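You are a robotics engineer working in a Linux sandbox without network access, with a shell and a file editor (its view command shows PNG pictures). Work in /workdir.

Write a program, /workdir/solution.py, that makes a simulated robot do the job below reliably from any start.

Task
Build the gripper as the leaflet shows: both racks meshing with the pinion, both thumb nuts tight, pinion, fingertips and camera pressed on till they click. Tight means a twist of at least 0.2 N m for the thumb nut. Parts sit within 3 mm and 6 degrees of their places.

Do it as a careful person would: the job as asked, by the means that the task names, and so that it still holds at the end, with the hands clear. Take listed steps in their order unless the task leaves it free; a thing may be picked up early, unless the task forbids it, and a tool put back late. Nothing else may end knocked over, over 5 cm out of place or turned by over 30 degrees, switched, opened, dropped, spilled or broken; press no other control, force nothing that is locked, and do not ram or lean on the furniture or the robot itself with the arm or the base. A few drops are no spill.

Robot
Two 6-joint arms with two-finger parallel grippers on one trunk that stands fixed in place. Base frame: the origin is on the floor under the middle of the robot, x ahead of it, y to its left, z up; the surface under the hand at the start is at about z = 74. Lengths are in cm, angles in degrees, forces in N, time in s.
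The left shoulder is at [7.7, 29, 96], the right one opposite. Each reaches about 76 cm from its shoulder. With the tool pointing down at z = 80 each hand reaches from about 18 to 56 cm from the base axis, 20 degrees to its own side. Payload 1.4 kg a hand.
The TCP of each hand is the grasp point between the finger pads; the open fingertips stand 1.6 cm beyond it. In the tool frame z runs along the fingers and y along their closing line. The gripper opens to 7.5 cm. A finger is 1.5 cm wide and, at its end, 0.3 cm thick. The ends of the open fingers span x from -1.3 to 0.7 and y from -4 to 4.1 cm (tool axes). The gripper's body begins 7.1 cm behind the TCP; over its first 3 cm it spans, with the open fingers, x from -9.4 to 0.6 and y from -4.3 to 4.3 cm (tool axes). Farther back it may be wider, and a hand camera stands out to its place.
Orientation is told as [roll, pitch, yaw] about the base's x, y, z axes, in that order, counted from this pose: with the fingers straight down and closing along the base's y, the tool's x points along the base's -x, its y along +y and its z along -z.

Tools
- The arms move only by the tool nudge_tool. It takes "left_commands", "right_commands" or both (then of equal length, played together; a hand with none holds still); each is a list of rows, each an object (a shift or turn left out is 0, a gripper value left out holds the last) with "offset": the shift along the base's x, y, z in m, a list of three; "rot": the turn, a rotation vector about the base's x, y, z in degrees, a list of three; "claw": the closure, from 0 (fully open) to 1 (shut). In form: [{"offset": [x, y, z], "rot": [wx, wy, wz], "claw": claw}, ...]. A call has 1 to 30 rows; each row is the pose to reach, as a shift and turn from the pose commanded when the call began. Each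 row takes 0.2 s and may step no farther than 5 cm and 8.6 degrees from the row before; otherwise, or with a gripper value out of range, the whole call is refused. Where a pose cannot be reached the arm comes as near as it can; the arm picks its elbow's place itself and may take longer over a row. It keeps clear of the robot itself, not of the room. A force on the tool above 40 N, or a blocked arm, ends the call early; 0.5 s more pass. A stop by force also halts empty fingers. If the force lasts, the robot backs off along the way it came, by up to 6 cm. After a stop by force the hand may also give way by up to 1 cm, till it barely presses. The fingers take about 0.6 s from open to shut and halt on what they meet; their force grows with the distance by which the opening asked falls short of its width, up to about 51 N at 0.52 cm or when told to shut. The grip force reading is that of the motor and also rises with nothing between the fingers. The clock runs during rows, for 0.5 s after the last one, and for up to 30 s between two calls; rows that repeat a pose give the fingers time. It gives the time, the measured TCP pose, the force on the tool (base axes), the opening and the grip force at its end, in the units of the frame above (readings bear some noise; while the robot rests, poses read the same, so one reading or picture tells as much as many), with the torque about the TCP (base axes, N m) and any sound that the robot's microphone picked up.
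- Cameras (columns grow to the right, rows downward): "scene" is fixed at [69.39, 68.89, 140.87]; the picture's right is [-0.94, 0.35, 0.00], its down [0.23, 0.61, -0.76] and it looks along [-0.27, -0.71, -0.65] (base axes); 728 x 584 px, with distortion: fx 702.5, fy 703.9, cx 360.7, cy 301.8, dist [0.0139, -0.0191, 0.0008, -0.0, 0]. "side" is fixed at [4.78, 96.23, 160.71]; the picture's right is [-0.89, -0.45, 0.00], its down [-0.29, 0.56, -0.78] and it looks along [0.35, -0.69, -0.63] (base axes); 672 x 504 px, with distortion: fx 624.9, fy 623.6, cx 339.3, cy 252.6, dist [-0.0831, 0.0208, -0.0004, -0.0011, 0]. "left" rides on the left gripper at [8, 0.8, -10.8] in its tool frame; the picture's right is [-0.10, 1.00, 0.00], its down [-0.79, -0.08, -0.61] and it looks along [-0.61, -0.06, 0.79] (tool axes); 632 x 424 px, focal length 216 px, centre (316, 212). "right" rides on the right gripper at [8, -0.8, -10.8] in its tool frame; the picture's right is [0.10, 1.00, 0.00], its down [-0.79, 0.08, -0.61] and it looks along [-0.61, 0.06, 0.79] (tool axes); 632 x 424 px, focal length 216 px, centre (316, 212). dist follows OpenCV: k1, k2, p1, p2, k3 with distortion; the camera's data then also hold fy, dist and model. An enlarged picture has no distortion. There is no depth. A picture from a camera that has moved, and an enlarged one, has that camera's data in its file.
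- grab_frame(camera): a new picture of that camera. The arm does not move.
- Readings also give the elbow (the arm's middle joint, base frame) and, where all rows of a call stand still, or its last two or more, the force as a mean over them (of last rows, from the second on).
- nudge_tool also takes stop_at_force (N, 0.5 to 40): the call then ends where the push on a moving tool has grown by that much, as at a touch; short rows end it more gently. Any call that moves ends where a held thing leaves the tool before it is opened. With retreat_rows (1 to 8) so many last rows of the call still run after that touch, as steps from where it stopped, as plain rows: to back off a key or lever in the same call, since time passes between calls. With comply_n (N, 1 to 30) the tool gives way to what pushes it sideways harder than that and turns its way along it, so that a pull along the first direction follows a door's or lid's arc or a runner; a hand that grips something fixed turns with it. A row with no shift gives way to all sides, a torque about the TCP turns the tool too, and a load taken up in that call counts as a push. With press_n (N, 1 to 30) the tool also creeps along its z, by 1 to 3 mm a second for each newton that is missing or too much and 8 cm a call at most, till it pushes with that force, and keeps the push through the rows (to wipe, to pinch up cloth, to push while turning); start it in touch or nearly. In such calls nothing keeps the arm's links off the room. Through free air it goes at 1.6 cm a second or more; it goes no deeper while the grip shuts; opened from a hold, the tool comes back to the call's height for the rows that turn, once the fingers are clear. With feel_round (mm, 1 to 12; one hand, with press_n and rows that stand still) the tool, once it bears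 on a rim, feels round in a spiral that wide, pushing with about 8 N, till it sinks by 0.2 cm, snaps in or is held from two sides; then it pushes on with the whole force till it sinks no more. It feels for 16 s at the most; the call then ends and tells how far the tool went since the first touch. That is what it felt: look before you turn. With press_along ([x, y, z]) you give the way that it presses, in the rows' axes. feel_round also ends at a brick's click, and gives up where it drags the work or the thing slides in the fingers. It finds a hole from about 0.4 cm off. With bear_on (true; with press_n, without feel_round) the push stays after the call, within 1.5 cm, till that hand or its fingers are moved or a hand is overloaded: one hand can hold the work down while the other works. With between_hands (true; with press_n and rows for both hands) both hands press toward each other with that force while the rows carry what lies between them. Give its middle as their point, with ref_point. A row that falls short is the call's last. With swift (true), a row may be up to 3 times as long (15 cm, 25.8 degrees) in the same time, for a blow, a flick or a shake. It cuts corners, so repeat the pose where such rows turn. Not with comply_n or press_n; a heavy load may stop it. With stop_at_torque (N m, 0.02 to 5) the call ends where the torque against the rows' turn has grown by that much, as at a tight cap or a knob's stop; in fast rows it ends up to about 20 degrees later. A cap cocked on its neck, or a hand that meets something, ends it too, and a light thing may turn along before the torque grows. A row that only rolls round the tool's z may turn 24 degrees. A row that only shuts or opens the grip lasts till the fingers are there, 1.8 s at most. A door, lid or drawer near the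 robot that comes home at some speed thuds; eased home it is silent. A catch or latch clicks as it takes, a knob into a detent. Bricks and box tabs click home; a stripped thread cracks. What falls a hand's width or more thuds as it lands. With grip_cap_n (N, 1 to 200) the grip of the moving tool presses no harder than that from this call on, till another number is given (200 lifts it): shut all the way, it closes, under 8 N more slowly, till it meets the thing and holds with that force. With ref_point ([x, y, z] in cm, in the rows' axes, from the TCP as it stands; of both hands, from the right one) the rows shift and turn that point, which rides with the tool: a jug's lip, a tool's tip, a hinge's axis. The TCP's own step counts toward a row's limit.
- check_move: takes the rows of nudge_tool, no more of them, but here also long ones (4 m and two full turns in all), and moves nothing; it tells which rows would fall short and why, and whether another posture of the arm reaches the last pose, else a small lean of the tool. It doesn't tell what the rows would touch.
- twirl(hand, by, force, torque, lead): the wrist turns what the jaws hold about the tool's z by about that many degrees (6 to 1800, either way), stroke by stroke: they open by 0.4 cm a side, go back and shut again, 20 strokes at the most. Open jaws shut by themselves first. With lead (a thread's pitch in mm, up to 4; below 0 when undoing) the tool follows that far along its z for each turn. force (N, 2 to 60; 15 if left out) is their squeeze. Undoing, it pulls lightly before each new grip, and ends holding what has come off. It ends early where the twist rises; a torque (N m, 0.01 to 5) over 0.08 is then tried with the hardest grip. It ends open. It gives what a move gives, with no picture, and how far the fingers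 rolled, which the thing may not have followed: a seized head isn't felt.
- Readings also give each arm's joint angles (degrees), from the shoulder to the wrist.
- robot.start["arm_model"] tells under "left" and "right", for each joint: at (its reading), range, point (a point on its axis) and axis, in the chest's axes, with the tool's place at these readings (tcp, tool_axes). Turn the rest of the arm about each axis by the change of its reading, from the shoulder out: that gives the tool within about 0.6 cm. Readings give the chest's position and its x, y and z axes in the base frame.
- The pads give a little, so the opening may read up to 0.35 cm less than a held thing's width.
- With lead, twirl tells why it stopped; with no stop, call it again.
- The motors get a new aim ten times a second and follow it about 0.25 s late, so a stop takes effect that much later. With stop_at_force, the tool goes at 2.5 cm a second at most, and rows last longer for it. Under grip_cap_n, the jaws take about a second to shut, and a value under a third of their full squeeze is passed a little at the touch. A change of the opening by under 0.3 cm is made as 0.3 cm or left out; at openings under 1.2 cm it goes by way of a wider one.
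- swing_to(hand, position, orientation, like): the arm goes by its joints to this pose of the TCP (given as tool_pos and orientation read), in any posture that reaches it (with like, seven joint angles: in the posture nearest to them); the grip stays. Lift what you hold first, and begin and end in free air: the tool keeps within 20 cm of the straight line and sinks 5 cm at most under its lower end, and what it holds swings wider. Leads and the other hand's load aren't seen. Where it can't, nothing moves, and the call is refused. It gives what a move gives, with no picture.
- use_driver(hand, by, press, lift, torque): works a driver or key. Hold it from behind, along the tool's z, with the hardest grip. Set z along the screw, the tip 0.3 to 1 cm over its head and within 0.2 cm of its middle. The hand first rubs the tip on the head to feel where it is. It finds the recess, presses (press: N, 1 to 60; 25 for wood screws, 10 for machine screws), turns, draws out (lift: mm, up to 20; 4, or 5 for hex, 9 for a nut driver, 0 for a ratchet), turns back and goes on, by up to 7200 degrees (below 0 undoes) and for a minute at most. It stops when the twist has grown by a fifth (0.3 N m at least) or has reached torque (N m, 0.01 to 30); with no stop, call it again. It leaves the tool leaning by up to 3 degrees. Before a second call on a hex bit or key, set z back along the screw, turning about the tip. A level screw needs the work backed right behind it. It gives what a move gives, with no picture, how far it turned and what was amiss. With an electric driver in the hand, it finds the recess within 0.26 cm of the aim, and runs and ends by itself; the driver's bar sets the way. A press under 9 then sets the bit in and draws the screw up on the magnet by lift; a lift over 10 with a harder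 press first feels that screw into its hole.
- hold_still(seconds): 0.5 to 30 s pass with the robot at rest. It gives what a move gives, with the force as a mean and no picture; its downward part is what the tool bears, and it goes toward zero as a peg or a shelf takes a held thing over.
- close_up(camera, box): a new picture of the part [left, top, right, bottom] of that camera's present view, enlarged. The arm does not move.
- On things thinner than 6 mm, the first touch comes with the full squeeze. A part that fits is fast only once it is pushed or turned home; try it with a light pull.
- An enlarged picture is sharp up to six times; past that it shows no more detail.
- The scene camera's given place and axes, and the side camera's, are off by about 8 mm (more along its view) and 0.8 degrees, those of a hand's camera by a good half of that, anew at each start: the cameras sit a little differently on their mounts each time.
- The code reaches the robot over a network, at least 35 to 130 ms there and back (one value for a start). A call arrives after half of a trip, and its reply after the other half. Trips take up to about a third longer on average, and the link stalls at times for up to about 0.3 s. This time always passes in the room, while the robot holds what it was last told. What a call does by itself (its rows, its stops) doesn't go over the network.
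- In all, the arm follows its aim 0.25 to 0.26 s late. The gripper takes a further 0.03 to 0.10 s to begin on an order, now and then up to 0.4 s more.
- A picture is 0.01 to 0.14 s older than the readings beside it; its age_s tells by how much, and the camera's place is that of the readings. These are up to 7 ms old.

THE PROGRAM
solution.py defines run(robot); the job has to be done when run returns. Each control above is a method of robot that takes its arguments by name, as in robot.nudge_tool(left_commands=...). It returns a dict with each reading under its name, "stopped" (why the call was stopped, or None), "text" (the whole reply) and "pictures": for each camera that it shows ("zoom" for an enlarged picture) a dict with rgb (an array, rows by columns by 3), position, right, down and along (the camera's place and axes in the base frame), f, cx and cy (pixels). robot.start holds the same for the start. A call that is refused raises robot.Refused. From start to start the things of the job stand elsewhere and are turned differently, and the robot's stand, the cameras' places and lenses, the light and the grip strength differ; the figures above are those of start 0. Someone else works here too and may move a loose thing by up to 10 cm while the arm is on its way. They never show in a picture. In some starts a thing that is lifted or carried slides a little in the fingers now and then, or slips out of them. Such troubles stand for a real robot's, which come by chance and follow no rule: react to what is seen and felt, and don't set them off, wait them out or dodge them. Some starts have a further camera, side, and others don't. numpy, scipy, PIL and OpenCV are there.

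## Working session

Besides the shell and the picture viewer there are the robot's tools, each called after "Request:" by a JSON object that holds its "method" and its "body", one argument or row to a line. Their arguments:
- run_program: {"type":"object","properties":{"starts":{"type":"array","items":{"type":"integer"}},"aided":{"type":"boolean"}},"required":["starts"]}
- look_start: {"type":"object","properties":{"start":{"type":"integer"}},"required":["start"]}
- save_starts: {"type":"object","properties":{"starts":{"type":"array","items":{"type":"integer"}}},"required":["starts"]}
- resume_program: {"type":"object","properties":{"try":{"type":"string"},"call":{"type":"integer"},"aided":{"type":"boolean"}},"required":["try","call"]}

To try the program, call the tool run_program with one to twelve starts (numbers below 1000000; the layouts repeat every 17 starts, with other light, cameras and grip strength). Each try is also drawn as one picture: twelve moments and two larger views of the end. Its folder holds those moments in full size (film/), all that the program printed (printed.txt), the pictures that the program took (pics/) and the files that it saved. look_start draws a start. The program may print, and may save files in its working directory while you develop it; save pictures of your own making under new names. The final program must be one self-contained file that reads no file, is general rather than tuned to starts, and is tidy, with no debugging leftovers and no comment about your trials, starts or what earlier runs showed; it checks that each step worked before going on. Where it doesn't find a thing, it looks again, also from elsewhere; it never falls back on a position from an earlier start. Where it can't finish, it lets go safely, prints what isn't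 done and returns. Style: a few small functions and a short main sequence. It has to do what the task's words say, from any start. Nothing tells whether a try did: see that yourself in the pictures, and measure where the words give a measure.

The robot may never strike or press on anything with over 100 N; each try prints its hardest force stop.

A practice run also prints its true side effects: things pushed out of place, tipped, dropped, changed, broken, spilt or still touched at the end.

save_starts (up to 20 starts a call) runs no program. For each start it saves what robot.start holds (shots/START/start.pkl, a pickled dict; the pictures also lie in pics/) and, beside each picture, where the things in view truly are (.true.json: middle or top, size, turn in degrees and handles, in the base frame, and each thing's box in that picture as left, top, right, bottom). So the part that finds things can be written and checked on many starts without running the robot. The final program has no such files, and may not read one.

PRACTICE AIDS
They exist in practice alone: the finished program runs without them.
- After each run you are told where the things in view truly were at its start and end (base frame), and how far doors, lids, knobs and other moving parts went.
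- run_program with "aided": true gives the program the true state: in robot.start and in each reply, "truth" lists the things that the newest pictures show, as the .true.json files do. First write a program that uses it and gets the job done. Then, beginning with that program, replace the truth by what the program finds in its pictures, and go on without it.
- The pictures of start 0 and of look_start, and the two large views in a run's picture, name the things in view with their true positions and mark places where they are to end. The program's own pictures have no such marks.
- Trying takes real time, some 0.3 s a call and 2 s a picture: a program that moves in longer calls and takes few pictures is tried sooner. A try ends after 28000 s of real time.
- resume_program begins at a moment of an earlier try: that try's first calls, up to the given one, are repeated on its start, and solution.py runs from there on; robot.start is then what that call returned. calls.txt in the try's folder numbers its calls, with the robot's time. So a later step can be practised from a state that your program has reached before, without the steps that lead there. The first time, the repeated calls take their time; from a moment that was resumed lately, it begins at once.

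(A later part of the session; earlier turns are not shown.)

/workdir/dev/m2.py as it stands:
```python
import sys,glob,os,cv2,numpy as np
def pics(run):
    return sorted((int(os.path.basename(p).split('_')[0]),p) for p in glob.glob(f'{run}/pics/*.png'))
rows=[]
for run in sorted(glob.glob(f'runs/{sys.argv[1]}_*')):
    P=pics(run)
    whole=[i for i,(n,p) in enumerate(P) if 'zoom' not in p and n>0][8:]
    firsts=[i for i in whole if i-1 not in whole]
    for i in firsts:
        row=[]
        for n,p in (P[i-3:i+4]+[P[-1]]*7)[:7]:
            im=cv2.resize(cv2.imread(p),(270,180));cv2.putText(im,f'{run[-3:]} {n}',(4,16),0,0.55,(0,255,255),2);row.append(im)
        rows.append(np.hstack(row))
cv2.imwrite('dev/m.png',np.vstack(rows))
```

View /workdir/dev/m.png

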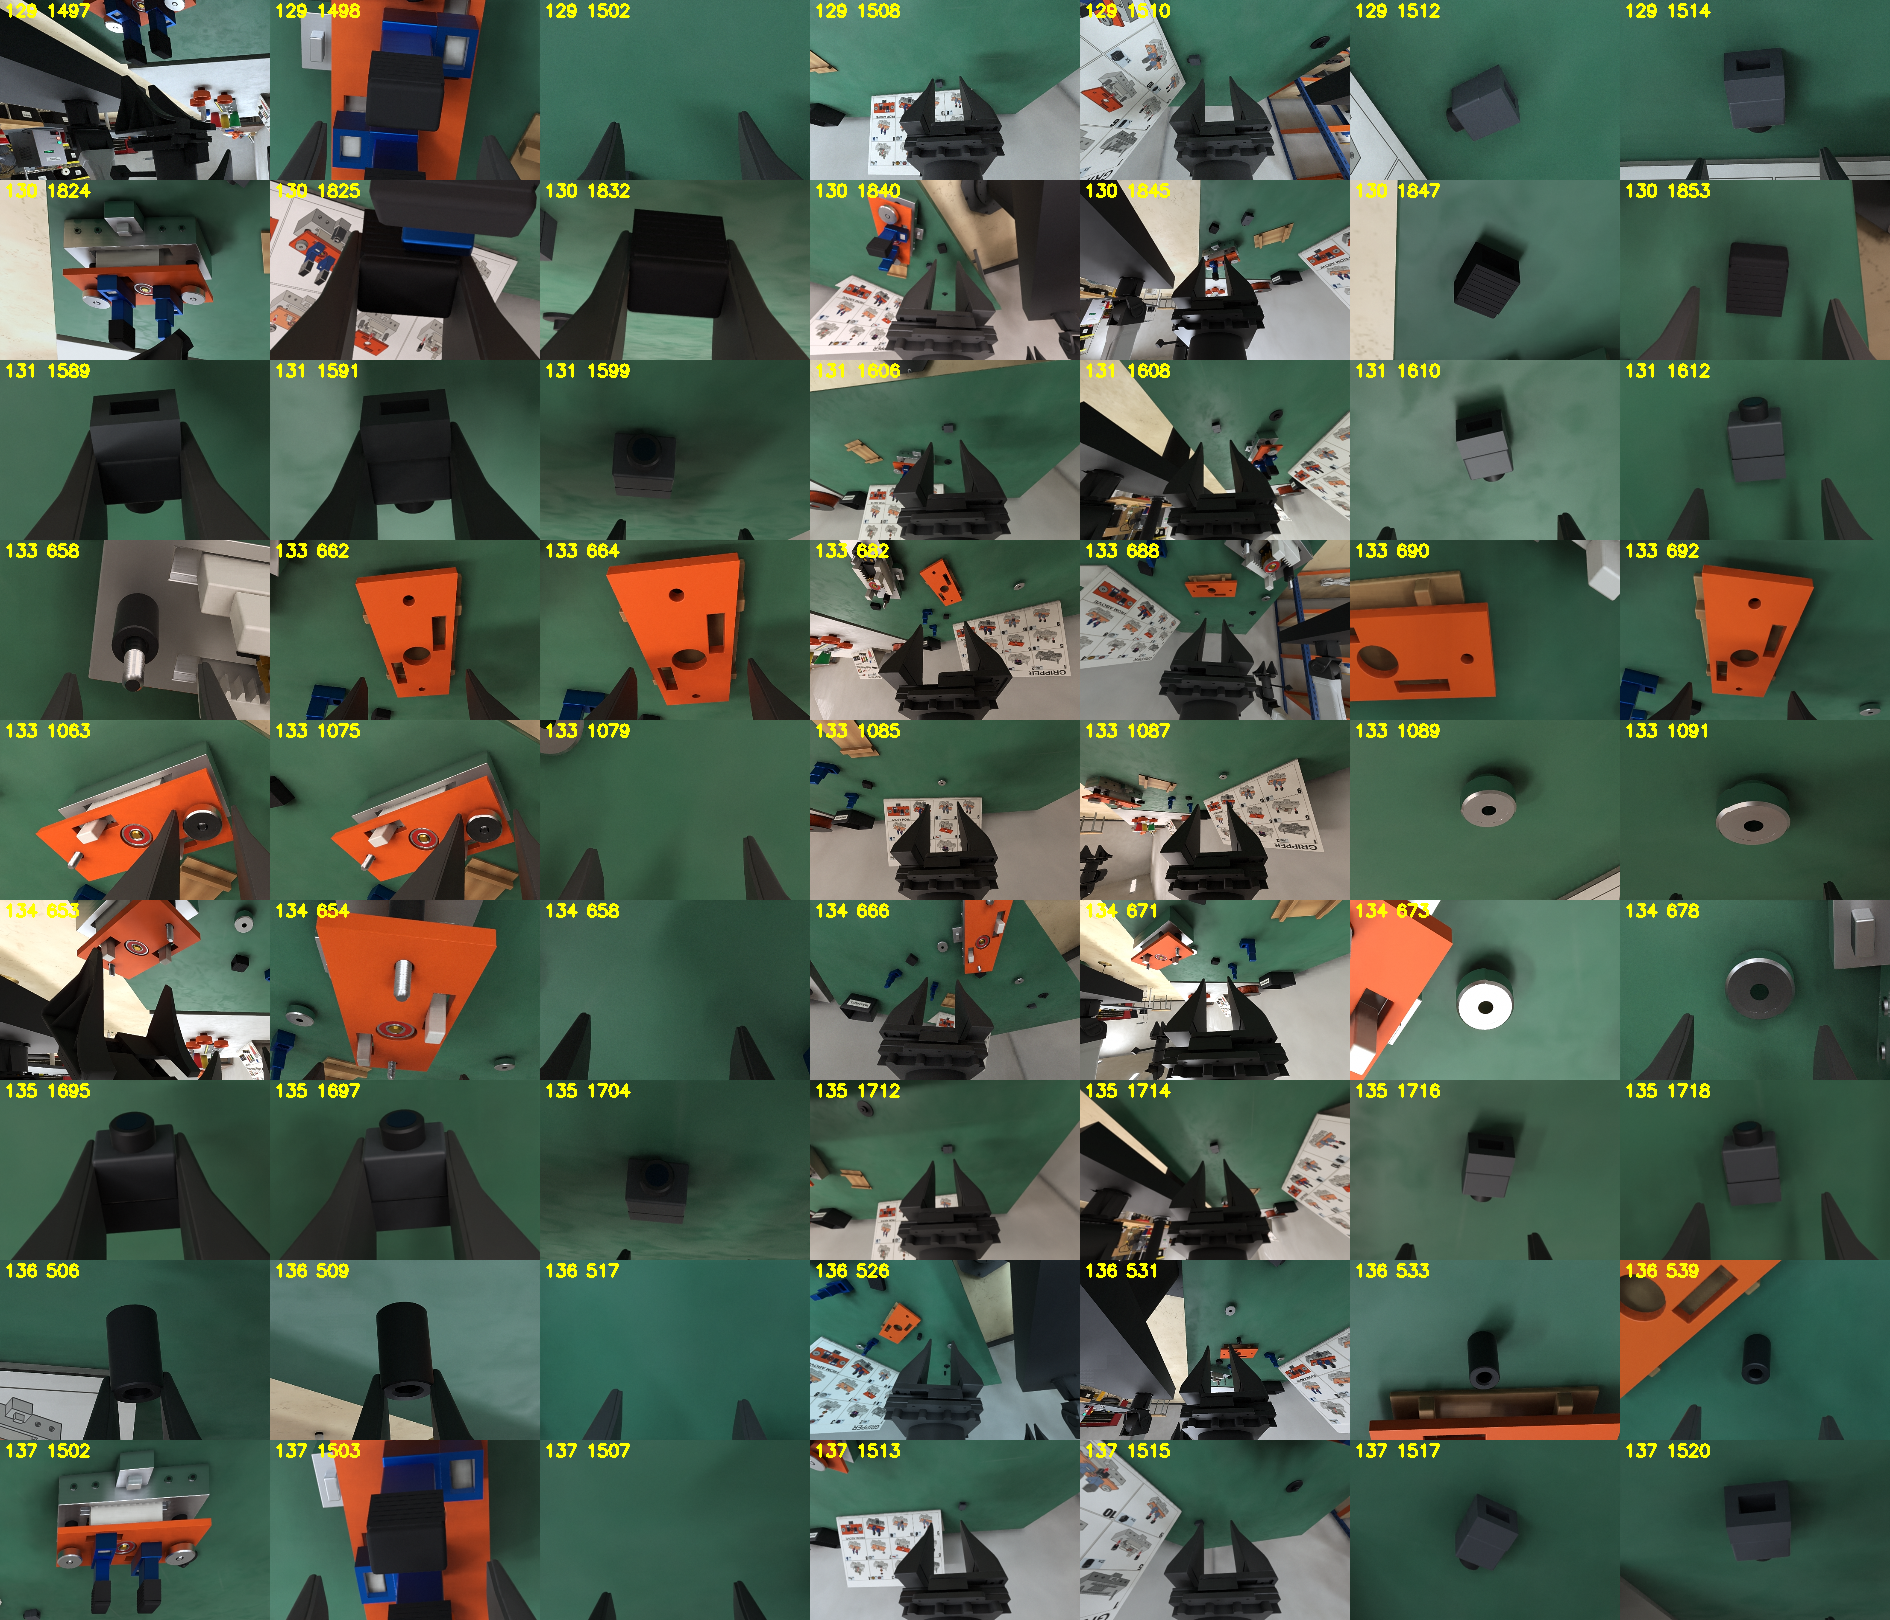

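Request:
{"method": "run_program", "body": {
  "starts": [138,139,140,141,142,143,144,145,146,147,148,149]
}}

```text
start 138: the program ran to its end; ended at 2198 s after 1519 calls; force stops 0; side effects: none; picture: runs/051_start138/film.png
truly, at the start (base frame, cm): gripper body middle [42.4, 6.4, 77.8], turned 95.0 degrees; servo middle [19.2, 18.3, 76.2], turned -134.0 degrees; ball bearing middle [31.4, 20.1, 75.5], turned -87.0 degrees; cover plate middle [37.6, -13.4, 75.7], turned 21.0 degrees; gear rack middle [37.7, 26.7, 76.4], turned -72.0 degrees; black spacer middle [22.4, -8.3, 75.1], turned -41.0 degrees; gripper finger middle [28.2, 4.6, 77.0], turned -169.0 degrees; gear rack middle [27.2, 15.8, 76.4], turned -179.0 degrees; black spacer middle [44.2, 32.3, 75.1], turned -70.0 degrees; gripper finger middle [35.1, -30.2, 77.0], turned 83.0 degrees; brass pinion middle [37.1, 16.9, 74.9], turned 140.0 degrees; thumb nut middle [22.5, 8.3, 74.6], turned 122.0 degrees; rubber fingertip middle [51.4, -12.7, 74.7], turned -119.0 degrees; thumb nut middle [28.3, -1.3, 74.6], turned -4.0 degrees; rubber fingertip middle [17.6, -4.4, 74.7], turned -50.0 degrees; wrist camera middle [50.6, -4.7, 74.8], turned -73.0 degrees
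truly, at the end (base frame, cm): gripper body middle [38.7, 6.6, 77.8], turned -120.0 degrees; servo middle [39.0, 5.2, 76.7], turned -120.0 degrees; ball bearing middle [39.4, 6.1, 79.7], turned 152.0 degrees; cover plate middle [39.5, 6.2, 79.8], turned 60.0 degrees; gear rack middle [41.2, 5.6, 79.1], turned -121.0 degrees; black spacer middle [36.9, 1.6, 78.3], turned -87.0 degrees; gripper finger middle [37.6, 4.7, 83.2], turned 60.0 degrees; gear rack middle [37.8, 6.6, 79.1], turned 60.0 degrees; black spacer middle [42.1, 10.6, 78.3], turned -8.0 degrees; gripper finger middle [41.3, 7.6, 83.2], turned -121.0 degrees; brass pinion middle [39.5, 6.1, 79.3], turned -7.0 degrees; thumb nut middle [42.1, 10.6, 80.8], turned -108.0 degrees; rubber fingertip middle [38.3, 4.3, 85.4], turned -120.0 degrees; thumb nut middle [36.9, 1.6, 80.8], turned -47.0 degrees; rubber fingertip middle [40.6, 8.1, 85.4], turned -121.0 degrees; wrist camera middle [36.1, 8.1, 77.4], turned 58.0 degrees

start 139: the program ran to its end; ended at 2157 s after 1500 calls; force stops 0; side effects: none; picture: runs/051_start139/film.png
truly, at the start (base frame, cm): gripper body middle [29.1, -3.1, 77.8], turned -94.0 degrees; servo middle [23.4, 22.1, 76.2], turned -11.0 degrees; ball bearing middle [37.3, 13.3, 75.5], turned -68.0 degrees; cover plate middle [42.1, -6.7, 75.7], turned 34.0 degrees; gear rack middle [42.4, 21.3, 76.4], turned -175.0 degrees; black spacer middle [56.1, 12.2, 75.1], turned 57.0 degrees; gripper finger middle [56.9, -6.6, 77.0], turned -38.0 degrees; gear rack middle [46.6, 4.9, 76.4], turned -59.0 degrees; black spacer middle [39.8, 7.1, 75.1], turned -128.0 degrees; gripper finger middle [23.3, -21.5, 77.0], turned -14.0 degrees; brass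 pinion middle [21.3, 4.4, 74.9], turned -50.0 degrees; thumb nut middle [35.4, -23.9, 74.6], turned -3.0 degrees; rubber fingertip middle [55.6, -21.0, 74.7], turned -36.0 degrees; thumb nut middle [22.5, 14.2, 74.6], turned -106.0 degrees; rubber fingertip middle [35.6, -16.3, 74.7], turned -98.0 degrees; wrist camera middle [35.2, 18.9, 74.8], turned 2.0 degrees
truly, at the end (base frame, cm): gripper body middle [32.2, 7.1, 77.8], turned 142.0 degrees; servo middle [30.8, 7.0, 76.7], turned 143.0 degrees; ball bearing middle [31.6, 6.4, 79.7], turned 150.0 degrees; cover plate middle [31.7, 6.4, 79.8], turned -38.0 degrees; gear rack middle [30.8, 4.8, 79.1], turned 143.0 degrees; black spacer middle [35.7, 3.2, 78.3], turned 17.0 degrees; gripper finger middle [30.3, 8.5, 83.2], turned -39.0 degrees; gear rack middle [32.3, 8.0, 79.1], turned -38.0 degrees; black spacer middle [27.5, 9.6, 78.3], turned 104.0 degrees; gripper finger middle [32.7, 4.4, 83.2], turned 143.0 degrees; brass pinion middle [31.6, 6.4, 79.3], turned 8.0 degrees; thumb nut middle [35.8, 3.2, 80.8], turned -62.0 degrees; rubber fingertip middle [33.3, 5.1, 85.4], turned -37.0 degrees; thumb nut middle [27.5, 9.5, 80.8], turned 17.0 degrees; rubber fingertip middle [29.8, 7.8, 85.4], turned 142.0 degrees; wrist camera middle [34.0, 9.5, 77.4], turned -39.0 degrees

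start 140: the program ran to its end; ended at 2016 s after 1425 calls; force stops 1, the hardest at 40 N; side effects: none; picture: runs/051_start140/film.png
truly, at the start (base frame, cm): gripper body middle [41.0, 16.3, 77.8], turned 5.0 degrees; servo middle [46.1, 36.2, 76.2], turned -102.0 degrees; ball bearing middle [33.5, 28.0, 75.5], turned -115.0 degrees; cover plate middle [48.5, -5.4, 75.7], turned -29.0 degrees; gear rack middle [58.9, 11.4, 76.4], turned -71.0 degrees; black spacer middle [58.6, 18.8, 75.1], turned 150.0 degrees; gripper finger middle [29.0, 20.8, 77.0], turned -106.0 degrees; gear rack middle [45.3, 28.5, 76.4], turned -71.0 degrees; black spacer middle [49.6, 43.8, 75.1], turned 62.0 degrees; gripper finger middle [42.1, -18.9, 77.0], turned 40.0 degrees; brass pinion middle [64.0, 23.9, 74.9], turned 134.0 degrees; thumb nut middle [38.0, 8.4, 74.6], turned -108.0 degrees; rubber fingertip middle [52.7, -15.6, 74.7], turned 125.0 degrees; thumb nut middle [61.3, 0.5, 74.6], turned 75.0 degrees; rubber fingertip middle [64.0, -13.7, 74.7], turned -177.0 degrees; wrist camera middle [34.7, -0.6, 74.8], turned 37.0 degrees
truly, at the end (base frame, cm): gripper body middle [40.5, 17.4, 77.8], turned 9.0 degrees; servo middle [41.3, 18.5, 76.7], turned 9.0 degrees; ball bearing middle [40.3, 18.3, 79.7], turned -104.0 degrees; cover plate middle [40.3, 18.4, 79.8], turned 9.0 degrees; gear rack middle [39.6, 20.0, 79.1], turned 9.0 degrees; gripper finger middle [42.5, 17.8, 83.2], turned -170.0 degrees; gear rack middle [40.9, 16.7, 79.1], turned -170.0 degrees; black spacer middle [35.2, 17.6, 78.3], turned -62.0 degrees; gripper finger middle [37.9, 18.9, 83.2], turned 9.0 degrees; brass pinion middle [40.3, 18.3, 79.3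], turned -148.0 degrees; thumb nut middle [45.5, 19.1, 80.8], turned -121.0 degrees; rubber fingertip middle [42.3, 18.7, 85.4], turned -170.0 degrees; thumb nut middle [35.2, 17.5, 80.8], turned 11.0 degrees; rubber fingertip middle [38.0, 18.0, 85.4], turned -171.0 degrees; wrist camera middle [40.9, 14.4, 77.4], turned -172.0 degrees; bearing stand middle [33.5, 28.2, 74.8], turned 65.0 degrees

start 141: the program ran to its end; ended at 2365 s after 1676 calls; force stops 0; side effects: none; picture: runs/051_start141/film.png
truly, at the start (base frame, cm): gripper body middle [28.7, 16.3, 77.8], turned -86.0 degrees; servo middle [32.5, 47.7, 76.2], turned -83.0 degrees; ball bearing middle [38.0, 27.2, 75.5], turned -87.0 degrees; cover plate middle [56.8, -0.8, 75.7], turned -5.0 degrees; gear rack middle [46.9, 33.5, 76.4], turned 83.0 degrees; black spacer middle [45.8, 10.6, 75.1], turned 36.0 degrees; gripper finger middle [56.9, 9.7, 77.0], turned 92.0 degrees; gear rack middle [45.5, 19.7, 76.4], turned 113.0 degrees; black spacer middle [53.0, 42.5, 75.1], turned -85.0 degrees; gripper finger middle [56.1, -17.1, 77.0], turned -91.0 degrees; brass pinion middle [38.3, 14.6, 74.9], turned -28.0 degrees; thumb nut middle [46.8, -21.6, 74.6], turned 170.0 degrees; rubber fingertip middle [48.3, -14.2, 74.7], turned -67.0 degrees; thumb nut middle [38.5, -4.9, 74.6], turned 93.0 degrees; rubber fingertip middle [45.2, -8.1, 74.7], turned -147.0 degrees; wrist camera middle [63.5, 30.7, 74.8], turned -96.0 degrees
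truly, at the end (base frame, cm): gripper body middle [34.5, -17.5, 77.8], turned -179.0 degrees; servo middle [33.5, -18.5, 76.7], turned -178.0 degrees; ball bearing middle [34.5, -18.5, 79.7], turned 154.0 degrees; cover plate middle [34.6, -18.5, 79.8], turned 1.0 degrees; gear rack middle [34.9, -20.2, 79.1], turned -178.0 degrees; black spacer middle [29.4, -18.7, 78.3], turned -89.0 degrees; gripper finger middle [36.7, -19.4, 83.2], turned -177.0 degrees; gear rack middle [34.0, -16.8, 79.1], turned 2.0 degrees; black spacer middle [39.7, -18.4, 78.3], turned -172.0 degrees; gripper finger middle [32.2, -17.8, 83.2], turned 1.0 degrees; brass pinion middle [34.5, -18.5, 79.3], turned 115.0 degrees; thumb nut middle [29.4, -18.6, 80.8], turned 36.0 degrees; rubber fingertip middle [32.2, -18.6, 85.4], turned 0.0 degrees; thumb nut middle [39.8, -18.4, 80.8], turned 68.0 degrees; rubber fingertip middle [36.6, -18.5, 85.4], turned 3.0 degrees; wrist camera middle [34.5, -14.5, 77.4], turned 3.0 degrees

start 142: the program ran to its end; ended at 2266 s after 1631 calls; force stops 0; side effects: none; picture: runs/051_start142/film.png
truly, at the start (base frame, cm): gripper body middle [30.3, 6.5, 77.8], turned -84.0 degrees; servo middle [53.1, 33.3, 76.2], turned 71.0 degrees; ball bearing middle [38.5, 24.9, 75.5], turned -118.0 degrees; cover plate middle [44.7, -6.8, 75.7], turned 13.0 degrees; gear rack middle [47.5, 19.6, 76.4], turned -37.0 degrees; black spacer middle [50.6, 2.4, 75.1], turned 103.0 degrees; gripper finger middle [60.2, -19.5, 77.0], turned 18.0 degrees; gear rack middle [68.9, 34.1, 76.4], turned -20.0 degrees; black spacer middle [36.3, 16.3, 75.1], turned -167.0 degrees; gripper finger middle [60.6, -1.9, 77.0], turned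 -30.0 degrees; brass pinion middle [59.9, 17.9, 74.9], turned 100.0 degrees; thumb nut middle [37.4, -17.3, 74.6], turned -134.0 degrees; rubber fingertip middle [27.0, -12.4, 74.7], turned -116.0 degrees; thumb nut middle [64.0, 4.0, 74.6], turned -122.0 degrees; rubber fingertip middle [53.4, 6.5, 74.7], turned 9.0 degrees; wrist camera middle [44.3, 44.6, 74.8], turned 19.0 degrees
truly, at the end (base frame, cm): gripper body middle [36.8, 6.2, 77.8], turned 33.0 degrees; servo middle [37.1, 7.5, 76.7], turned 33.0 degrees; ball bearing middle [36.3, 7.0, 79.7], turned -83.0 degrees; cover plate middle [36.3, 7.0, 79.8], turned 33.0 degrees; gear rack middle [37.6, 5.7, 79.1], turned -146.0 degrees; black spacer middle [32.0, 4.1, 78.3], turned 104.0 degrees; gripper finger middle [33.9, 6.6, 83.2], turned 34.0 degrees; gear rack middle [35.0, 8.2, 79.1], turned 33.0 degrees; black spacer middle [40.6, 9.9, 78.3], turned -132.0 degrees; gripper finger middle [38.5, 7.5, 83.2], turned -147.0 degrees; brass pinion middle [36.3, 7.0, 79.3], turned 145.0 degrees; thumb nut middle [32.0, 4.1, 80.8], turned 172.0 degrees; rubber fingertip middle [34.4, 5.9, 85.4], turned 34.0 degrees; thumb nut middle [40.7, 9.8, 80.8], turned 174.0 degrees; rubber fingertip middle [38.1, 8.2, 85.4], turned 34.0 degrees; wrist camera middle [38.5, 3.7, 77.4], turned -146.0 degrees

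start 143: the program ran to its end; ended at 2212 s after 1577 calls; force stops 0; side effects: none; picture: runs/051_start143/film.png
truly, at the start (base frame, cm): gripper body middle [39.0, 20.5, 77.8], turned 119.0 degrees; servo middle [28.2, 40.9, 76.2], turned 92.0 degrees; ball bearing middle [27.2, 31.7, 75.5], turned -65.0 degrees; cover plate middle [36.2, 6.9, 75.7], turned -2.0 degrees; gear rack middle [46.7, 39.1, 76.4], turned 62.0 degrees; black spacer middle [38.5, 45.3, 75.1], turned -174.0 degrees; gripper finger middle [54.9, 15.6, 77.0], turned -87.0 degrees; gear rack middle [56.4, 37.1, 76.4], turned -87.0 degrees; black spacer middle [49.8, 23.1, 75.1], turned -166.0 degrees; gripper finger middle [57.1, -8.0, 77.0], turned -55.0 degrees; brass pinion middle [40.1, 53.4, 74.9], turned 79.0 degrees; thumb nut middle [23.3, 23.2, 74.6], turned -121.0 degrees; rubber fingertip middle [39.9, -11.5, 74.7], turned -160.0 degrees; thumb nut middle [21.5, 18.0, 74.6], turned 17.0 degrees; rubber fingertip middle [31.5, -7.1, 74.7], turned -28.0 degrees; wrist camera middle [46.1, 31.9, 74.8], turned 101.0 degrees
truly, at the end (base frame, cm): gripper body middle [37.3, 18.8, 77.8], turned 173.0 degrees; servo middle [36.1, 18.0, 76.7], turned 173.0 degrees; ball bearing middle [37.1, 17.9, 79.7], turned 109.0 degrees; cover plate middle [37.1, 17.9, 79.8], turned -7.0 degrees; gear rack middle [36.8, 19.7, 79.1], turned -7.0 degrees; black spacer middle [42.3, 17.3, 78.3], turned -179.0 degrees; gripper finger middle [34.9, 19.1, 83.2], turned -7.0 degrees; gear rack middle [37.3, 16.1, 79.1], turned 174.0 degrees; black spacer middle [32.0, 18.5, 78.3], turned 57.0 degrees; gripper finger middle [39.1, 16.9, 83.2], turned 175.0 degrees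; brass pinion middle [37.1, 17.9, 79.3], turned -6.0 degrees; thumb nut middle [42.3, 17.3, 80.8], turned 177.0 degrees; rubber fingertip middle [39.2, 17.7, 85.4], turned -5.0 degrees; thumb nut middle [32.0, 18.5, 80.8], turned 138.0 degrees; rubber fingertip middle [34.8, 18.2, 85.4], turned 173.0 degrees; wrist camera middle [37.6, 21.8, 77.4], turned -8.0 degrees

start 144: the program ran to its end; ended at 2495 s after 1971 calls; force stops 0; side effects: none; picture: runs/051_start144/film.png
truly, at the start (base frame, cm): gripper body middle [37.3, 6.3, 77.8], turned 4.0 degrees; servo middle [27.3, 41.9, 76.2], turned -148.0 degrees; ball bearing middle [36.4, 27.1, 75.5], turned -89.0 degrees; cover plate middle [34.9, -5.3, 75.7], turned -28.0 degrees; gear rack middle [44.6, 34.0, 76.4], turned 119.0 degrees; black spacer middle [43.9, 28.3, 75.1], turned 85.0 degrees; gripper finger middle [49.1, 19.6, 77.0], turned 173.0 degrees; gear rack middle [30.6, 17.2, 76.4], turned -115.0 degrees; black spacer middle [59.5, 41.2, 75.1], turned 173.0 degrees; gripper finger middle [31.0, -16.3, 77.0], turned -160.0 degrees; brass pinion middle [44.2, 20.6, 74.9], turned -44.0 degrees; thumb nut middle [49.9, -26.1, 74.6], turned 84.0 degrees; rubber fingertip middle [34.8, -27.2, 74.7], turned -103.0 degrees; thumb nut middle [53.1, -8.0, 74.6], turned 50.0 degrees; rubber fingertip middle [47.8, -13.5, 74.7], turned 111.0 degrees; wrist camera middle [38.6, 17.4, 74.8], turned 110.0 degrees
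truly, at the end (base frame, cm): gripper body middle [37.8, 9.2, 77.8], turned 12.0 degrees; servo middle [38.5, 10.3, 76.7], turned 12.0 degrees; ball bearing middle [37.5, 10.1, 79.7], turned -81.0 degrees; cover plate middle [37.6, 10.1, 79.8], turned 13.0 degrees; gear rack middle [36.7, 11.7, 79.1], turned 13.0 degrees; black spacer middle [42.6, 11.2, 78.3], turned -147.0 degrees; gripper finger middle [39.8, 9.9, 83.2], turned -167.0 degrees; gear rack middle [38.3, 8.6, 79.1], turned -167.0 degrees; black spacer middle [32.5, 9.0, 78.3], turned -43.0 degrees; gripper finger middle [35.1, 10.6, 83.2], turned 13.0 degrees; brass pinion middle [37.5, 10.1, 79.3], turned -33.0 degrees; thumb nut middle [32.5, 9.0, 80.8], turned 114.0 degrees; rubber fingertip middle [35.3, 9.7, 85.4], turned 13.0 degrees; thumb nut middle [42.7, 11.2, 80.8], turned -87.0 degrees; rubber fingertip middle [39.6, 10.7, 85.4], turned 12.0 degrees; wrist camera middle [38.4, 6.2, 77.4], turned 12.0 degrees

start 145: the program ran to its end; ended at 2329 s after 1588 calls; force stops 0; side effects: none; picture: runs/051_start145/film.png
truly, at the start (base frame, cm): gripper body middle [45.5, 14.4, 77.8], turned -66.0 degrees; servo middle [55.7, 9.8, 76.2], turned 82.0 degrees; ball bearing middle [28.3, 25.4, 75.5], turned -97.0 degrees; cover plate middle [50.8, -3.9, 75.7], turned 11.0 degrees; gear rack middle [59.8, 44.0, 76.4], turned -14.0 degrees; black spacer middle [49.9, 40.7, 75.1], turned 94.0 degrees; gripper finger middle [52.8, -12.9, 77.0], turned -50.0 degrees; gear rack middle [34.8, 43.3, 76.4], turned -109.0 degrees; black spacer middle [43.6, 25.1, 75.1], turned 40.0 degrees; gripper finger middle [63.6, 8.4, 77.0], turned 155.0 degrees; brass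 pinion middle [29.9, 37.5, 74.9], turned 115.0 degrees; thumb nut middle [39.2, -21.8, 74.6], turned 129.0 degrees; rubber fingertip middle [34.2, 29.1, 74.7], turned -159.0 degrees; thumb nut middle [35.7, 22.8, 74.6], turned -27.0 degrees; rubber fingertip middle [32.9, 1.7, 74.7], turned -91.0 degrees; wrist camera middle [49.4, 36.1, 74.8], turned 179.0 degrees
truly, at the end (base frame, cm): gripper body middle [37.4, 13.1, 77.8], turned 173.0 degrees; servo middle [36.2, 12.2, 76.7], turned 173.0 degrees; ball bearing middle [37.2, 12.1, 79.7], turned -134.0 degrees; cover plate middle [37.3, 12.2, 79.8], turned -7.0 degrees; gear rack middle [37.4, 10.4, 79.1], turned 174.0 degrees; black spacer middle [42.4, 11.5, 78.3], turned 178.0 degrees; gripper finger middle [39.2, 11.1, 83.2], turned 175.0 degrees; gear rack middle [36.9, 13.9, 79.1], turned -7.0 degrees; black spacer middle [32.1, 12.8, 78.3], turned -15.0 degrees; gripper finger middle [35.0, 13.3, 83.2], turned -8.0 degrees; brass pinion middle [37.2, 12.1, 79.3], turned 61.0 degrees; thumb nut middle [42.4, 11.5, 80.8], turned -111.0 degrees; rubber fingertip middle [39.3, 11.9, 85.4], turned -5.0 degrees; thumb nut middle [32.1, 12.8, 80.8], turned -103.0 degrees; rubber fingertip middle [34.9, 12.5, 85.4], turned -7.0 degrees; wrist camera middle [37.7, 16.1, 77.4], turned -8.0 degrees

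start 146: the program ran to its end; ended at 2295 s after 1577 calls; force stops 0; side effects: none; picture: runs/051_start146/film.png
truly, at the start (base frame, cm): gripper body middle [32.2, 25.4, 77.8], turned -71.0 degrees; servo middle [50.2, 50.8, 76.2], turned -139.0 degrees; ball bearing middle [22.8, 31.1, 75.5], turned -110.0 degrees; cover plate middle [40.3, 3.6, 75.7], turned 6.0 degrees; gear rack middle [28.6, 49.4, 76.4], turned 83.0 degrees; black spacer middle [24.1, 57.7, 75.1], turned -144.0 degrees; gripper finger middle [57.6, 2.7, 77.0], turned -30.0 degrees; gear rack middle [48.4, 31.2, 76.4], turned 40.0 degrees; black spacer middle [17.5, 16.0, 75.1], turned -112.0 degrees; gripper finger middle [29.5, 4.5, 77.0], turned 173.0 degrees; brass pinion middle [22.4, 11.6, 74.9], turned 79.0 degrees; thumb nut middle [38.7, 14.8, 74.6], turned 175.0 degrees; rubber fingertip middle [20.3, -1.3, 74.7], turned 109.0 degrees; thumb nut middle [55.1, -2.6, 74.6], turned 112.0 degrees; rubber fingertip middle [24.6, -4.1, 74.7], turned -149.0 degrees; wrist camera middle [46.1, 41.3, 74.8], turned 98.0 degrees
truly, at the end (base frame, cm): gripper body middle [34.0, -7.5, 77.8], turned -162.0 degrees; servo middle [33.3, -8.8, 76.7], turned -162.0 degrees; ball bearing middle [34.2, -8.4, 79.7], turned 14.0 degrees; cover plate middle [34.3, -8.4, 79.8], turned 18.0 degrees; gear rack middle [35.1, -10.0, 79.1], turned -162.0 degrees; black spacer middle [39.2, -6.8, 78.3], turned 58.0 degrees; gripper finger middle [36.5, -8.7, 83.2], turned -161.0 degrees; gear rack middle [33.2, -7.0, 79.1], turned 19.0 degrees; black spacer middle [29.3, -10.1, 78.3], turned -120.0 degrees; gripper finger middle [31.8, -8.4, 83.2], turned 17.0 degrees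; brass pinion middle [34.2, -8.5, 79.3], turned -72.0 degrees; thumb nut middle [39.2, -6.8, 80.8], turned 118.0 degrees; rubber fingertip middle [32.0, -9.2, 85.4], turned -163.0 degrees; thumb nut middle [29.3, -10.1, 80.8], turned 159.0 degrees; rubber fingertip middle [36.2, -7.9, 85.4], turned 18.0 degrees; wrist camera middle [33.0, -4.7, 77.4], turned 17.0 degrees

start 147: the program ran to its end; ended at 2553 s after 1767 calls; force stops 0; side effects: none; picture: runs/051_start147/film.png
truly, at the start (base frame, cm): gripper body middle [60.9, 4.2, 77.8], turned 1.0 degrees; servo middle [67.4, -5.6, 76.2], turned -29.0 degrees; ball bearing middle [50.0, 13.0, 75.5], turned -61.0 degrees; cover plate middle [52.6, -15.1, 75.7], turned 35.0 degrees; gear rack middle [35.8, 13.9, 76.4], turned 40.0 degrees; black spacer middle [50.0, 17.9, 75.1], turned 148.0 degrees; gripper finger middle [40.7, -35.9, 77.0], turned -144.0 degrees; gear rack middle [52.0, 30.3, 76.4], turned 16.0 degrees; black spacer middle [36.7, 26.6, 75.1], turned 67.0 degrees; gripper finger middle [67.4, -24.3, 77.0], turned -116.0 degrees; brass pinion middle [45.4, 7.3, 74.9], turned 170.0 degrees; thumb nut middle [62.9, -41.4, 74.6], turned 105.0 degrees; rubber fingertip middle [45.0, -28.4, 74.7], turned -149.0 degrees; thumb nut middle [32.3, -15.3, 74.6], turned 88.0 degrees; rubber fingertip middle [48.3, 2.4, 74.7], turned -108.0 degrees; wrist camera middle [40.4, -9.9, 74.8], turned -3.0 degrees
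truly, at the end (base frame, cm): gripper body middle [33.6, -23.5, 77.8], turned -6.0 degrees; servo middle [34.6, -22.7, 76.7], turned -6.0 degrees; ball bearing middle [33.7, -22.6, 79.7], turned -111.0 degrees; cover plate middle [33.7, -22.5, 79.8], turned -6.0 degrees; gear rack middle [33.8, -24.3, 79.1], turned 174.0 degrees; black spacer middle [38.8, -23.1, 78.3], turned -30.0 degrees; gripper finger middle [35.7, -23.6, 83.2], turned 175.0 degrees; gear rack middle [33.4, -20.8, 79.1], turned -6.0 degrees; black spacer middle [28.5, -22.0, 78.3], turned 2.0 degrees; gripper finger middle [31.4, -21.5, 83.2], turned -7.0 degrees; brass pinion middle [33.6, -22.6, 79.3], turned 152.0 degrees; thumb nut middle [28.5, -22.0, 80.8], turned 119.0 degrees; rubber fingertip middle [35.8, -22.8, 85.4], turned 175.0 degrees; thumb nut middle [38.9, -23.1, 80.8], turned 30.0 degrees; rubber fingertip middle [31.3, -22.3, 85.4], turned -7.0 degrees; wrist camera middle [33.3, -26.5, 77.4], turned 175.0 degrees

start 148: the program ran to its end; ended at 2356 s after 1726 calls; force stops 0; side effects: none; picture: runs/051_start148/film.png
truly, at the start (base frame, cm): gripper body middle [47.0, 14.3, 77.8], turned -103.0 degrees; servo middle [50.1, 3.0, 76.2], turned 3.0 degrees; ball bearing middle [51.3, 26.4, 75.5], turned -129.0 degrees; cover plate middle [43.2, -4.7, 75.7], turned 15.0 degrees; gear rack middle [63.5, 27.2, 76.4], turned -146.0 degrees; black spacer middle [45.6, 26.7, 75.1], turned -96.0 degrees; gripper finger middle [60.4, -16.2, 77.0], turned -115.0 degrees; gear rack middle [52.6, 41.1, 76.4], turned 88.0 degrees; black spacer middle [64.2, 38.0, 75.1], turned -102.0 degrees; gripper finger middle [57.0, 9.1, 77.0], turned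 75.0 degrees; brass pinion middle [34.8, 35.4, 74.9], turned -8.0 degrees; thumb nut middle [54.3, -4.8, 74.6], turned -159.0 degrees; rubber fingertip middle [29.7, -14.6, 74.7], turned 62.0 degrees; thumb nut middle [38.1, 19.7, 74.6], turned -83.0 degrees; rubber fingertip middle [61.9, -24.5, 74.7], turned -132.0 degrees; wrist camera middle [29.1, 16.7, 74.8], turned 65.0 degrees
truly, at the end (base frame, cm): gripper body middle [46.1, 14.5, 77.8], turned -94.0 degrees; servo middle [46.9, 13.4, 76.7], turned -94.0 degrees; ball bearing middle [47.0, 14.4, 79.7], turned -117.0 degrees; cover plate middle [46.9, 14.3, 79.8], turned -94.0 degrees; gear rack middle [45.2, 14.2, 79.1], turned 86.0 degrees; black spacer middle [46.7, 9.2, 78.3], turned -83.0 degrees; gripper finger middle [47.9, 16.5, 83.2], turned -94.0 degrees; gear rack middle [48.7, 14.7, 79.1], turned -94.0 degrees; black spacer middle [47.4, 19.6, 78.3], turned -45.0 degrees; gripper finger middle [45.9, 12.3, 83.2], turned 85.0 degrees; brass pinion middle [47.0, 14.4, 79.3], turned 131.0 degrees; thumb nut middle [47.4, 19.6, 80.8], turned 44.0 degrees; rubber fingertip middle [46.8, 12.2, 85.4], turned -95.0 degrees; thumb nut middle [46.6, 9.2, 80.8], turned -75.0 degrees; rubber fingertip middle [47.0, 16.6, 85.4], turned 86.0 degrees; wrist camera middle [43.1, 14.7, 77.4], turned 86.0 degrees

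start 149: the program ran to its end; ended at 2415 s after 1539 calls; force stops 0; side effects: none; picture: runs/051_start149/film.png
truly, at the start (base frame, cm): gripper body middle [53.5, 33.6, 77.8], turned 110.0 degrees; servo middle [25.5, 25.1, 76.2], turned 70.0 degrees; ball bearing middle [39.8, 21.7, 75.5], turned -77.0 degrees; cover plate middle [47.8, -6.3, 75.7], turned -31.0 degrees; gear rack middle [46.2, 15.4, 76.4], turned -87.0 degrees; black spacer middle [27.5, 40.2, 75.1], turned 74.0 degrees; gripper finger middle [44.5, -21.5, 77.0], turned -172.0 degrees; gear rack middle [31.2, 29.7, 76.4], turned -94.0 degrees; black spacer middle [34.8, 16.2, 75.1], turned -83.0 degrees; gripper finger middle [36.6, -27.0, 77.0], turned 78.0 degrees; brass pinion middle [48.5, 3.6, 74.9], turned 6.0 degrees; thumb nut middle [31.4, 3.9, 74.6], turned -174.0 degrees; rubber fingertip middle [29.2, -23.2, 74.7], turned 151.0 degrees; thumb nut middle [36.1, 8.0, 74.6], turned 99.0 degrees; rubber fingertip middle [25.6, -9.1, 74.7], turned -152.0 degrees; wrist camera middle [22.0, 4.2, 74.8], turned 40.0 degrees
truly, at the end (base frame, cm): gripper body middle [32.9, -33.3, 77.8], turned -28.0 degrees; servo middle [34.1, -33.0, 76.7], turned -28.0 degrees; ball bearing middle [33.2, -32.5, 79.7], turned -106.0 degrees; cover plate middle [33.3, -32.5, 79.8], turned -28.0 degrees; gear rack middle [32.7, -34.2, 79.1], turned 152.0 degrees; black spacer middle [28.7, -30.1, 78.3], turned -50.0 degrees; gripper finger middle [31.6, -30.7, 83.2], turned -28.0 degrees; gear rack middle [33.6, -30.7, 79.1], turned -27.0 degrees; black spacer middle [37.9, -34.9, 78.3], turned -115.0 degrees; gripper finger middle [34.7, -34.3, 83.2], turned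 152.0 degrees; brass pinion middle [33.2, -32.5, 79.3], turned -5.0 degrees; thumb nut middle [37.9, -34.9, 80.8], turned 142.0 degrees; rubber fingertip middle [35.1, -33.6, 85.4], turned -28.0 degrees; thumb nut middle [28.7, -30.1, 80.8], turned -10.0 degrees; rubber fingertip middle [31.2, -31.5, 85.4], turned -28.0 degrees; wrist camera middle [31.5, -36.0, 77.4], turned 151.0 degrees
```

```bash
cd /workdir && for d in runs/051_*; do echo $d printed=$(wc -c < $d/printed.txt) grab=$(grep -c grab_frame $d/calls.txt) swing=$(grep -c swing_to $d/calls.txt) same=$(cmp -s $d/solution.py solution.py && echo yes); done; grep -v -E "^[0-9]+ [0-9.]+ s (close_up|nudge_tool|grab_frame|swing_to)$" runs/051_*/calls.txt | head; grep -n -B3 -A3 swing_to runs/051_start140/calls.txt | grep swing | head -20; python3 dev/m2.py 051
```

```text
runs/051_start138 printed=0 grab=8 swing=16 same=yes
runs/051_start139 printed=0 grab=10 swing=15 same=yes
runs/051_start140 printed=0 grab=8 swing=16 same=yes
runs/051_start141 printed=0 grab=8 swing=15 same=yes
runs/051_start142 printed=0 grab=10 swing=15 same=yes
runs/051_start143 printed=0 grab=8 swing=15 same=yes
runs/051_start144 printed=0 grab=10 swing=15 same=yes
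runs/051_start145 printed=0 grab=10 swing=16 same=yes
runs/051_start146 printed=0 grab=10 swing=15 same=yes
runs/051_start147 printed=0 grab=10 swing=15 same=yes
runs/051_start148 printed=0 grab=10 swing=15 same=yes
runs/051_start149 printed=0 grab=10 swing=15 same=yes
102:102 240.4 s swing_to
144:144 290.8 s swing_to
196:196 347.4 s swing_to
253:253 417.1 s swing_to
331:331 512.2 s swing_to
387:387 579.0 s swing_to
439:439 639.3 s swing_to
486:486 704.3 s swing_to
529:529 753.8 s swing_to
817:817 1136.7 s swing_to
1083:1083 1481.9 s swing_to
1155:1155 1587.4 s swing_to
1242:1242 1725.5 s swing_to
1321:1321 1863.0 s swing_to
1383:1383 1959.5 s swing_to
1413:1413 1990.2 s swing_to
```

View /workdir/dev/m.png

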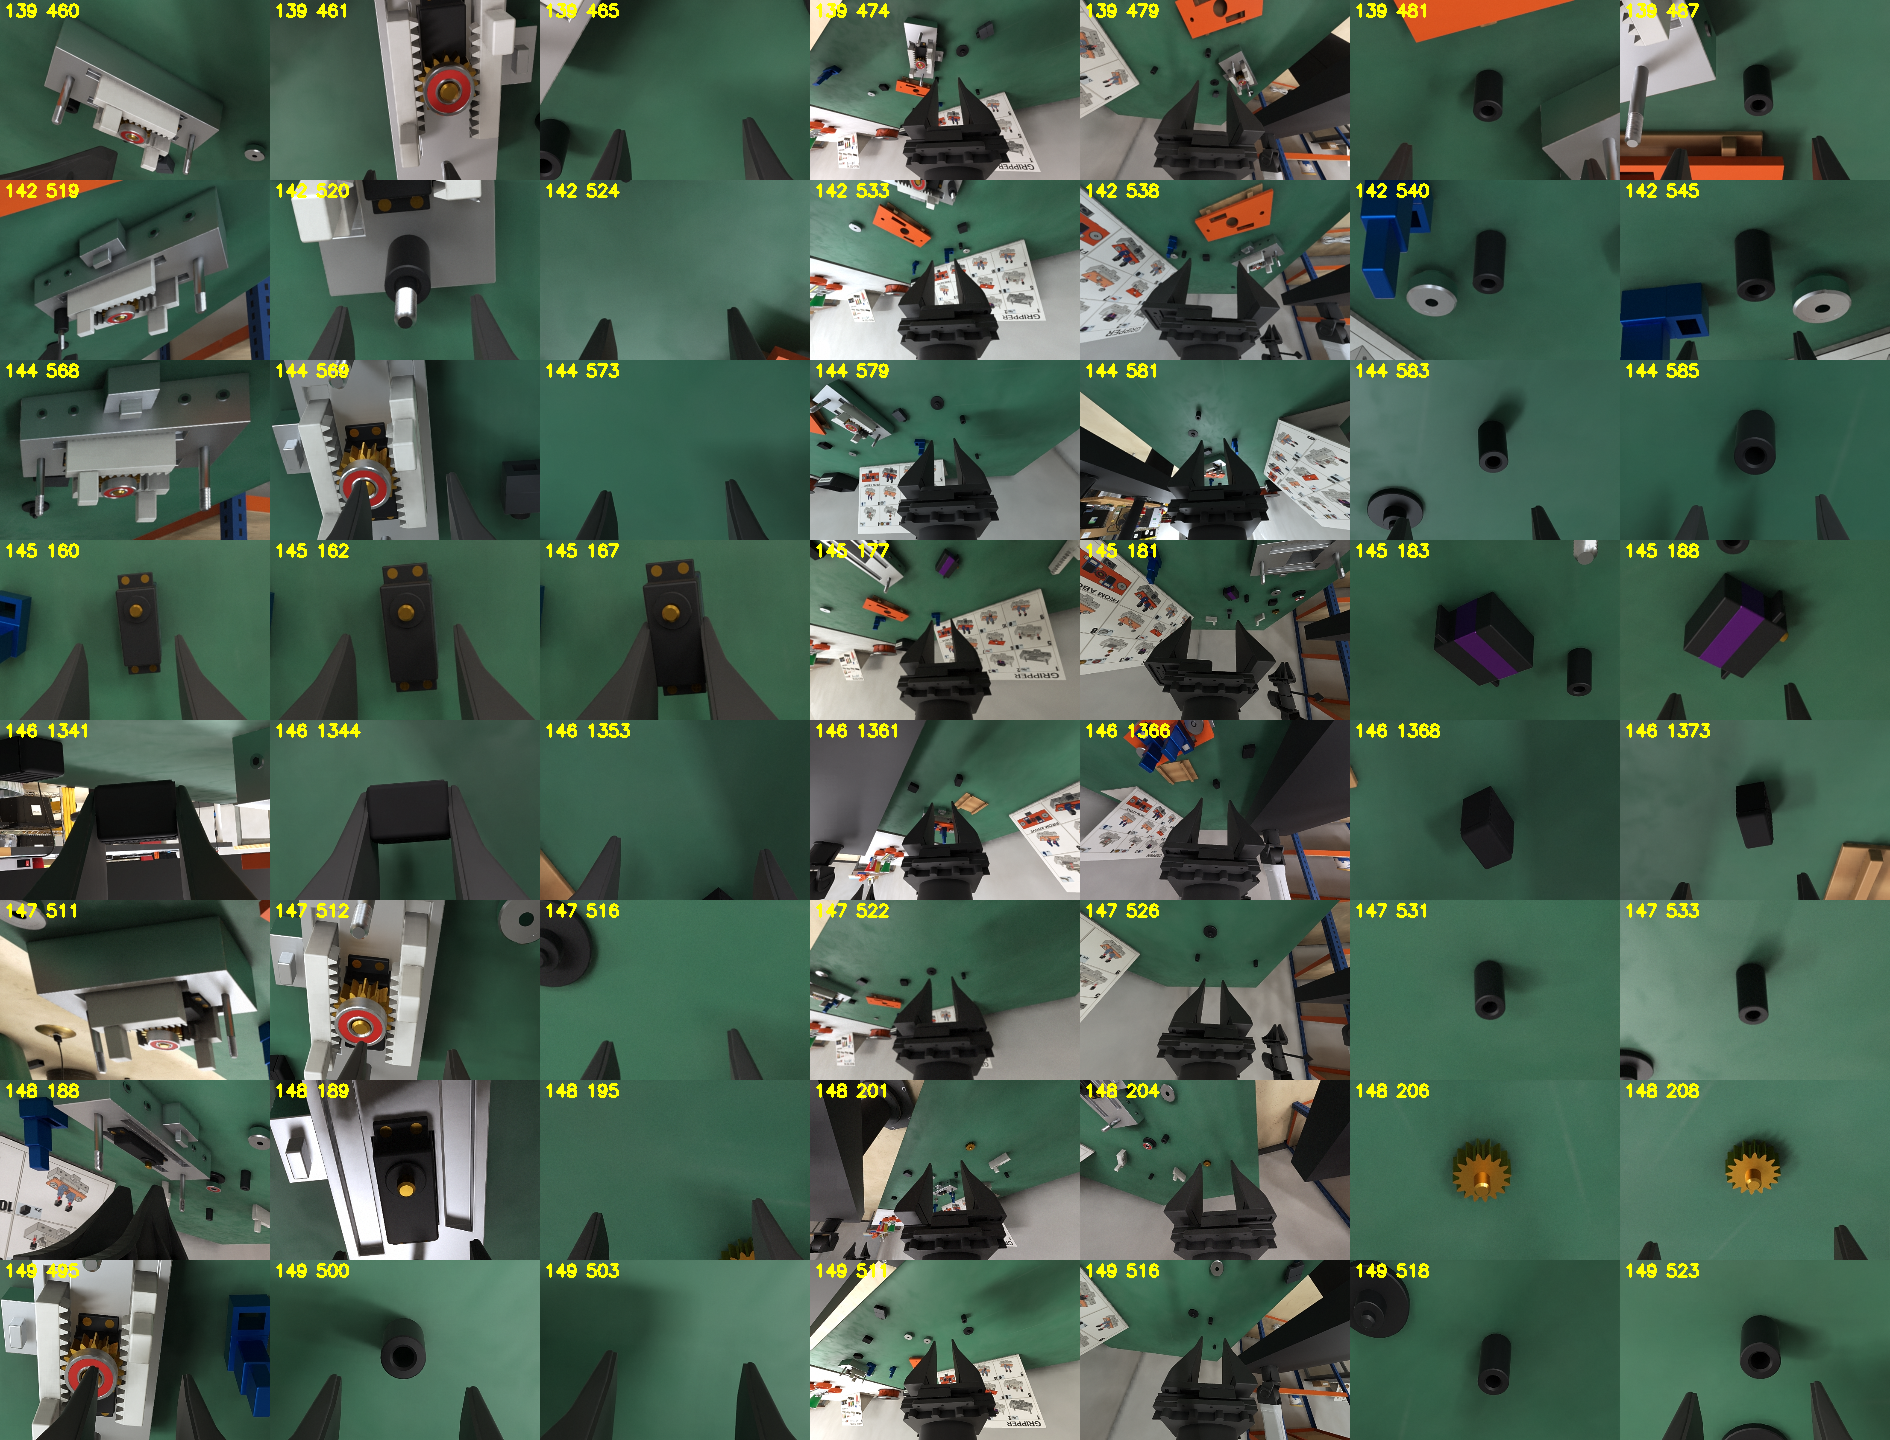

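```bash
cd /workdir && python3 - <<'E'
import glob,os,cv2,numpy as np
P=sorted((int(os.path.basename(p).split('_')[0]),p) for p in glob.glob('runs/051_start140/pics/*.png'))[-15:]
ims=[]
for n,p in P:
    im=cv2.resize(cv2.imread(p),(380,255));cv2.putText(im,f'{n}',(4,16),0,0.55,(0,255,255),2);ims.append(im)
cv2.imwrite('dev/m.png',np.vstack([np.hstack(ims[i:i+5]) for i in (0,5,10)]))
E
tail -45 runs/051_start140/calls.txt | awk '{printf "%s:%s ",$1,$4}'
```

```text
1381:nudge_tool 1382:nudge_tool 1383:swing_to 1384:close_up 1385:close_up 1386:nudge_tool 1387:nudge_tool 1388:close_up 1389:close_up 1390:close_up 1391:nudge_tool 1392:nudge_tool 1393:close_up 1394:close_up 1395:close_up 1396:nudge_tool 1397:nudge_tool 1398:nudge_tool 1399:close_up 1400:close_up 1401:close_up 1402:nudge_tool 1403:nudge_tool 1404:nudge_tool 1405:close_up 1406:close_up 1407:close_up 1408:nudge_tool 1409:close_up 1410:close_up 1411:close_up 1412:nudge_tool 1413:swing_to 1414:nudge_tool 1415:nudge_tool 1416:close_up 1417:close_up 1418:close_up 1419:nudge_tool 1420:nudge_tool 1421:nudge_tool 1422:nudge_tool 1423:nudge_tool 1424:nudge_tool 1425:nudge_tool 
```

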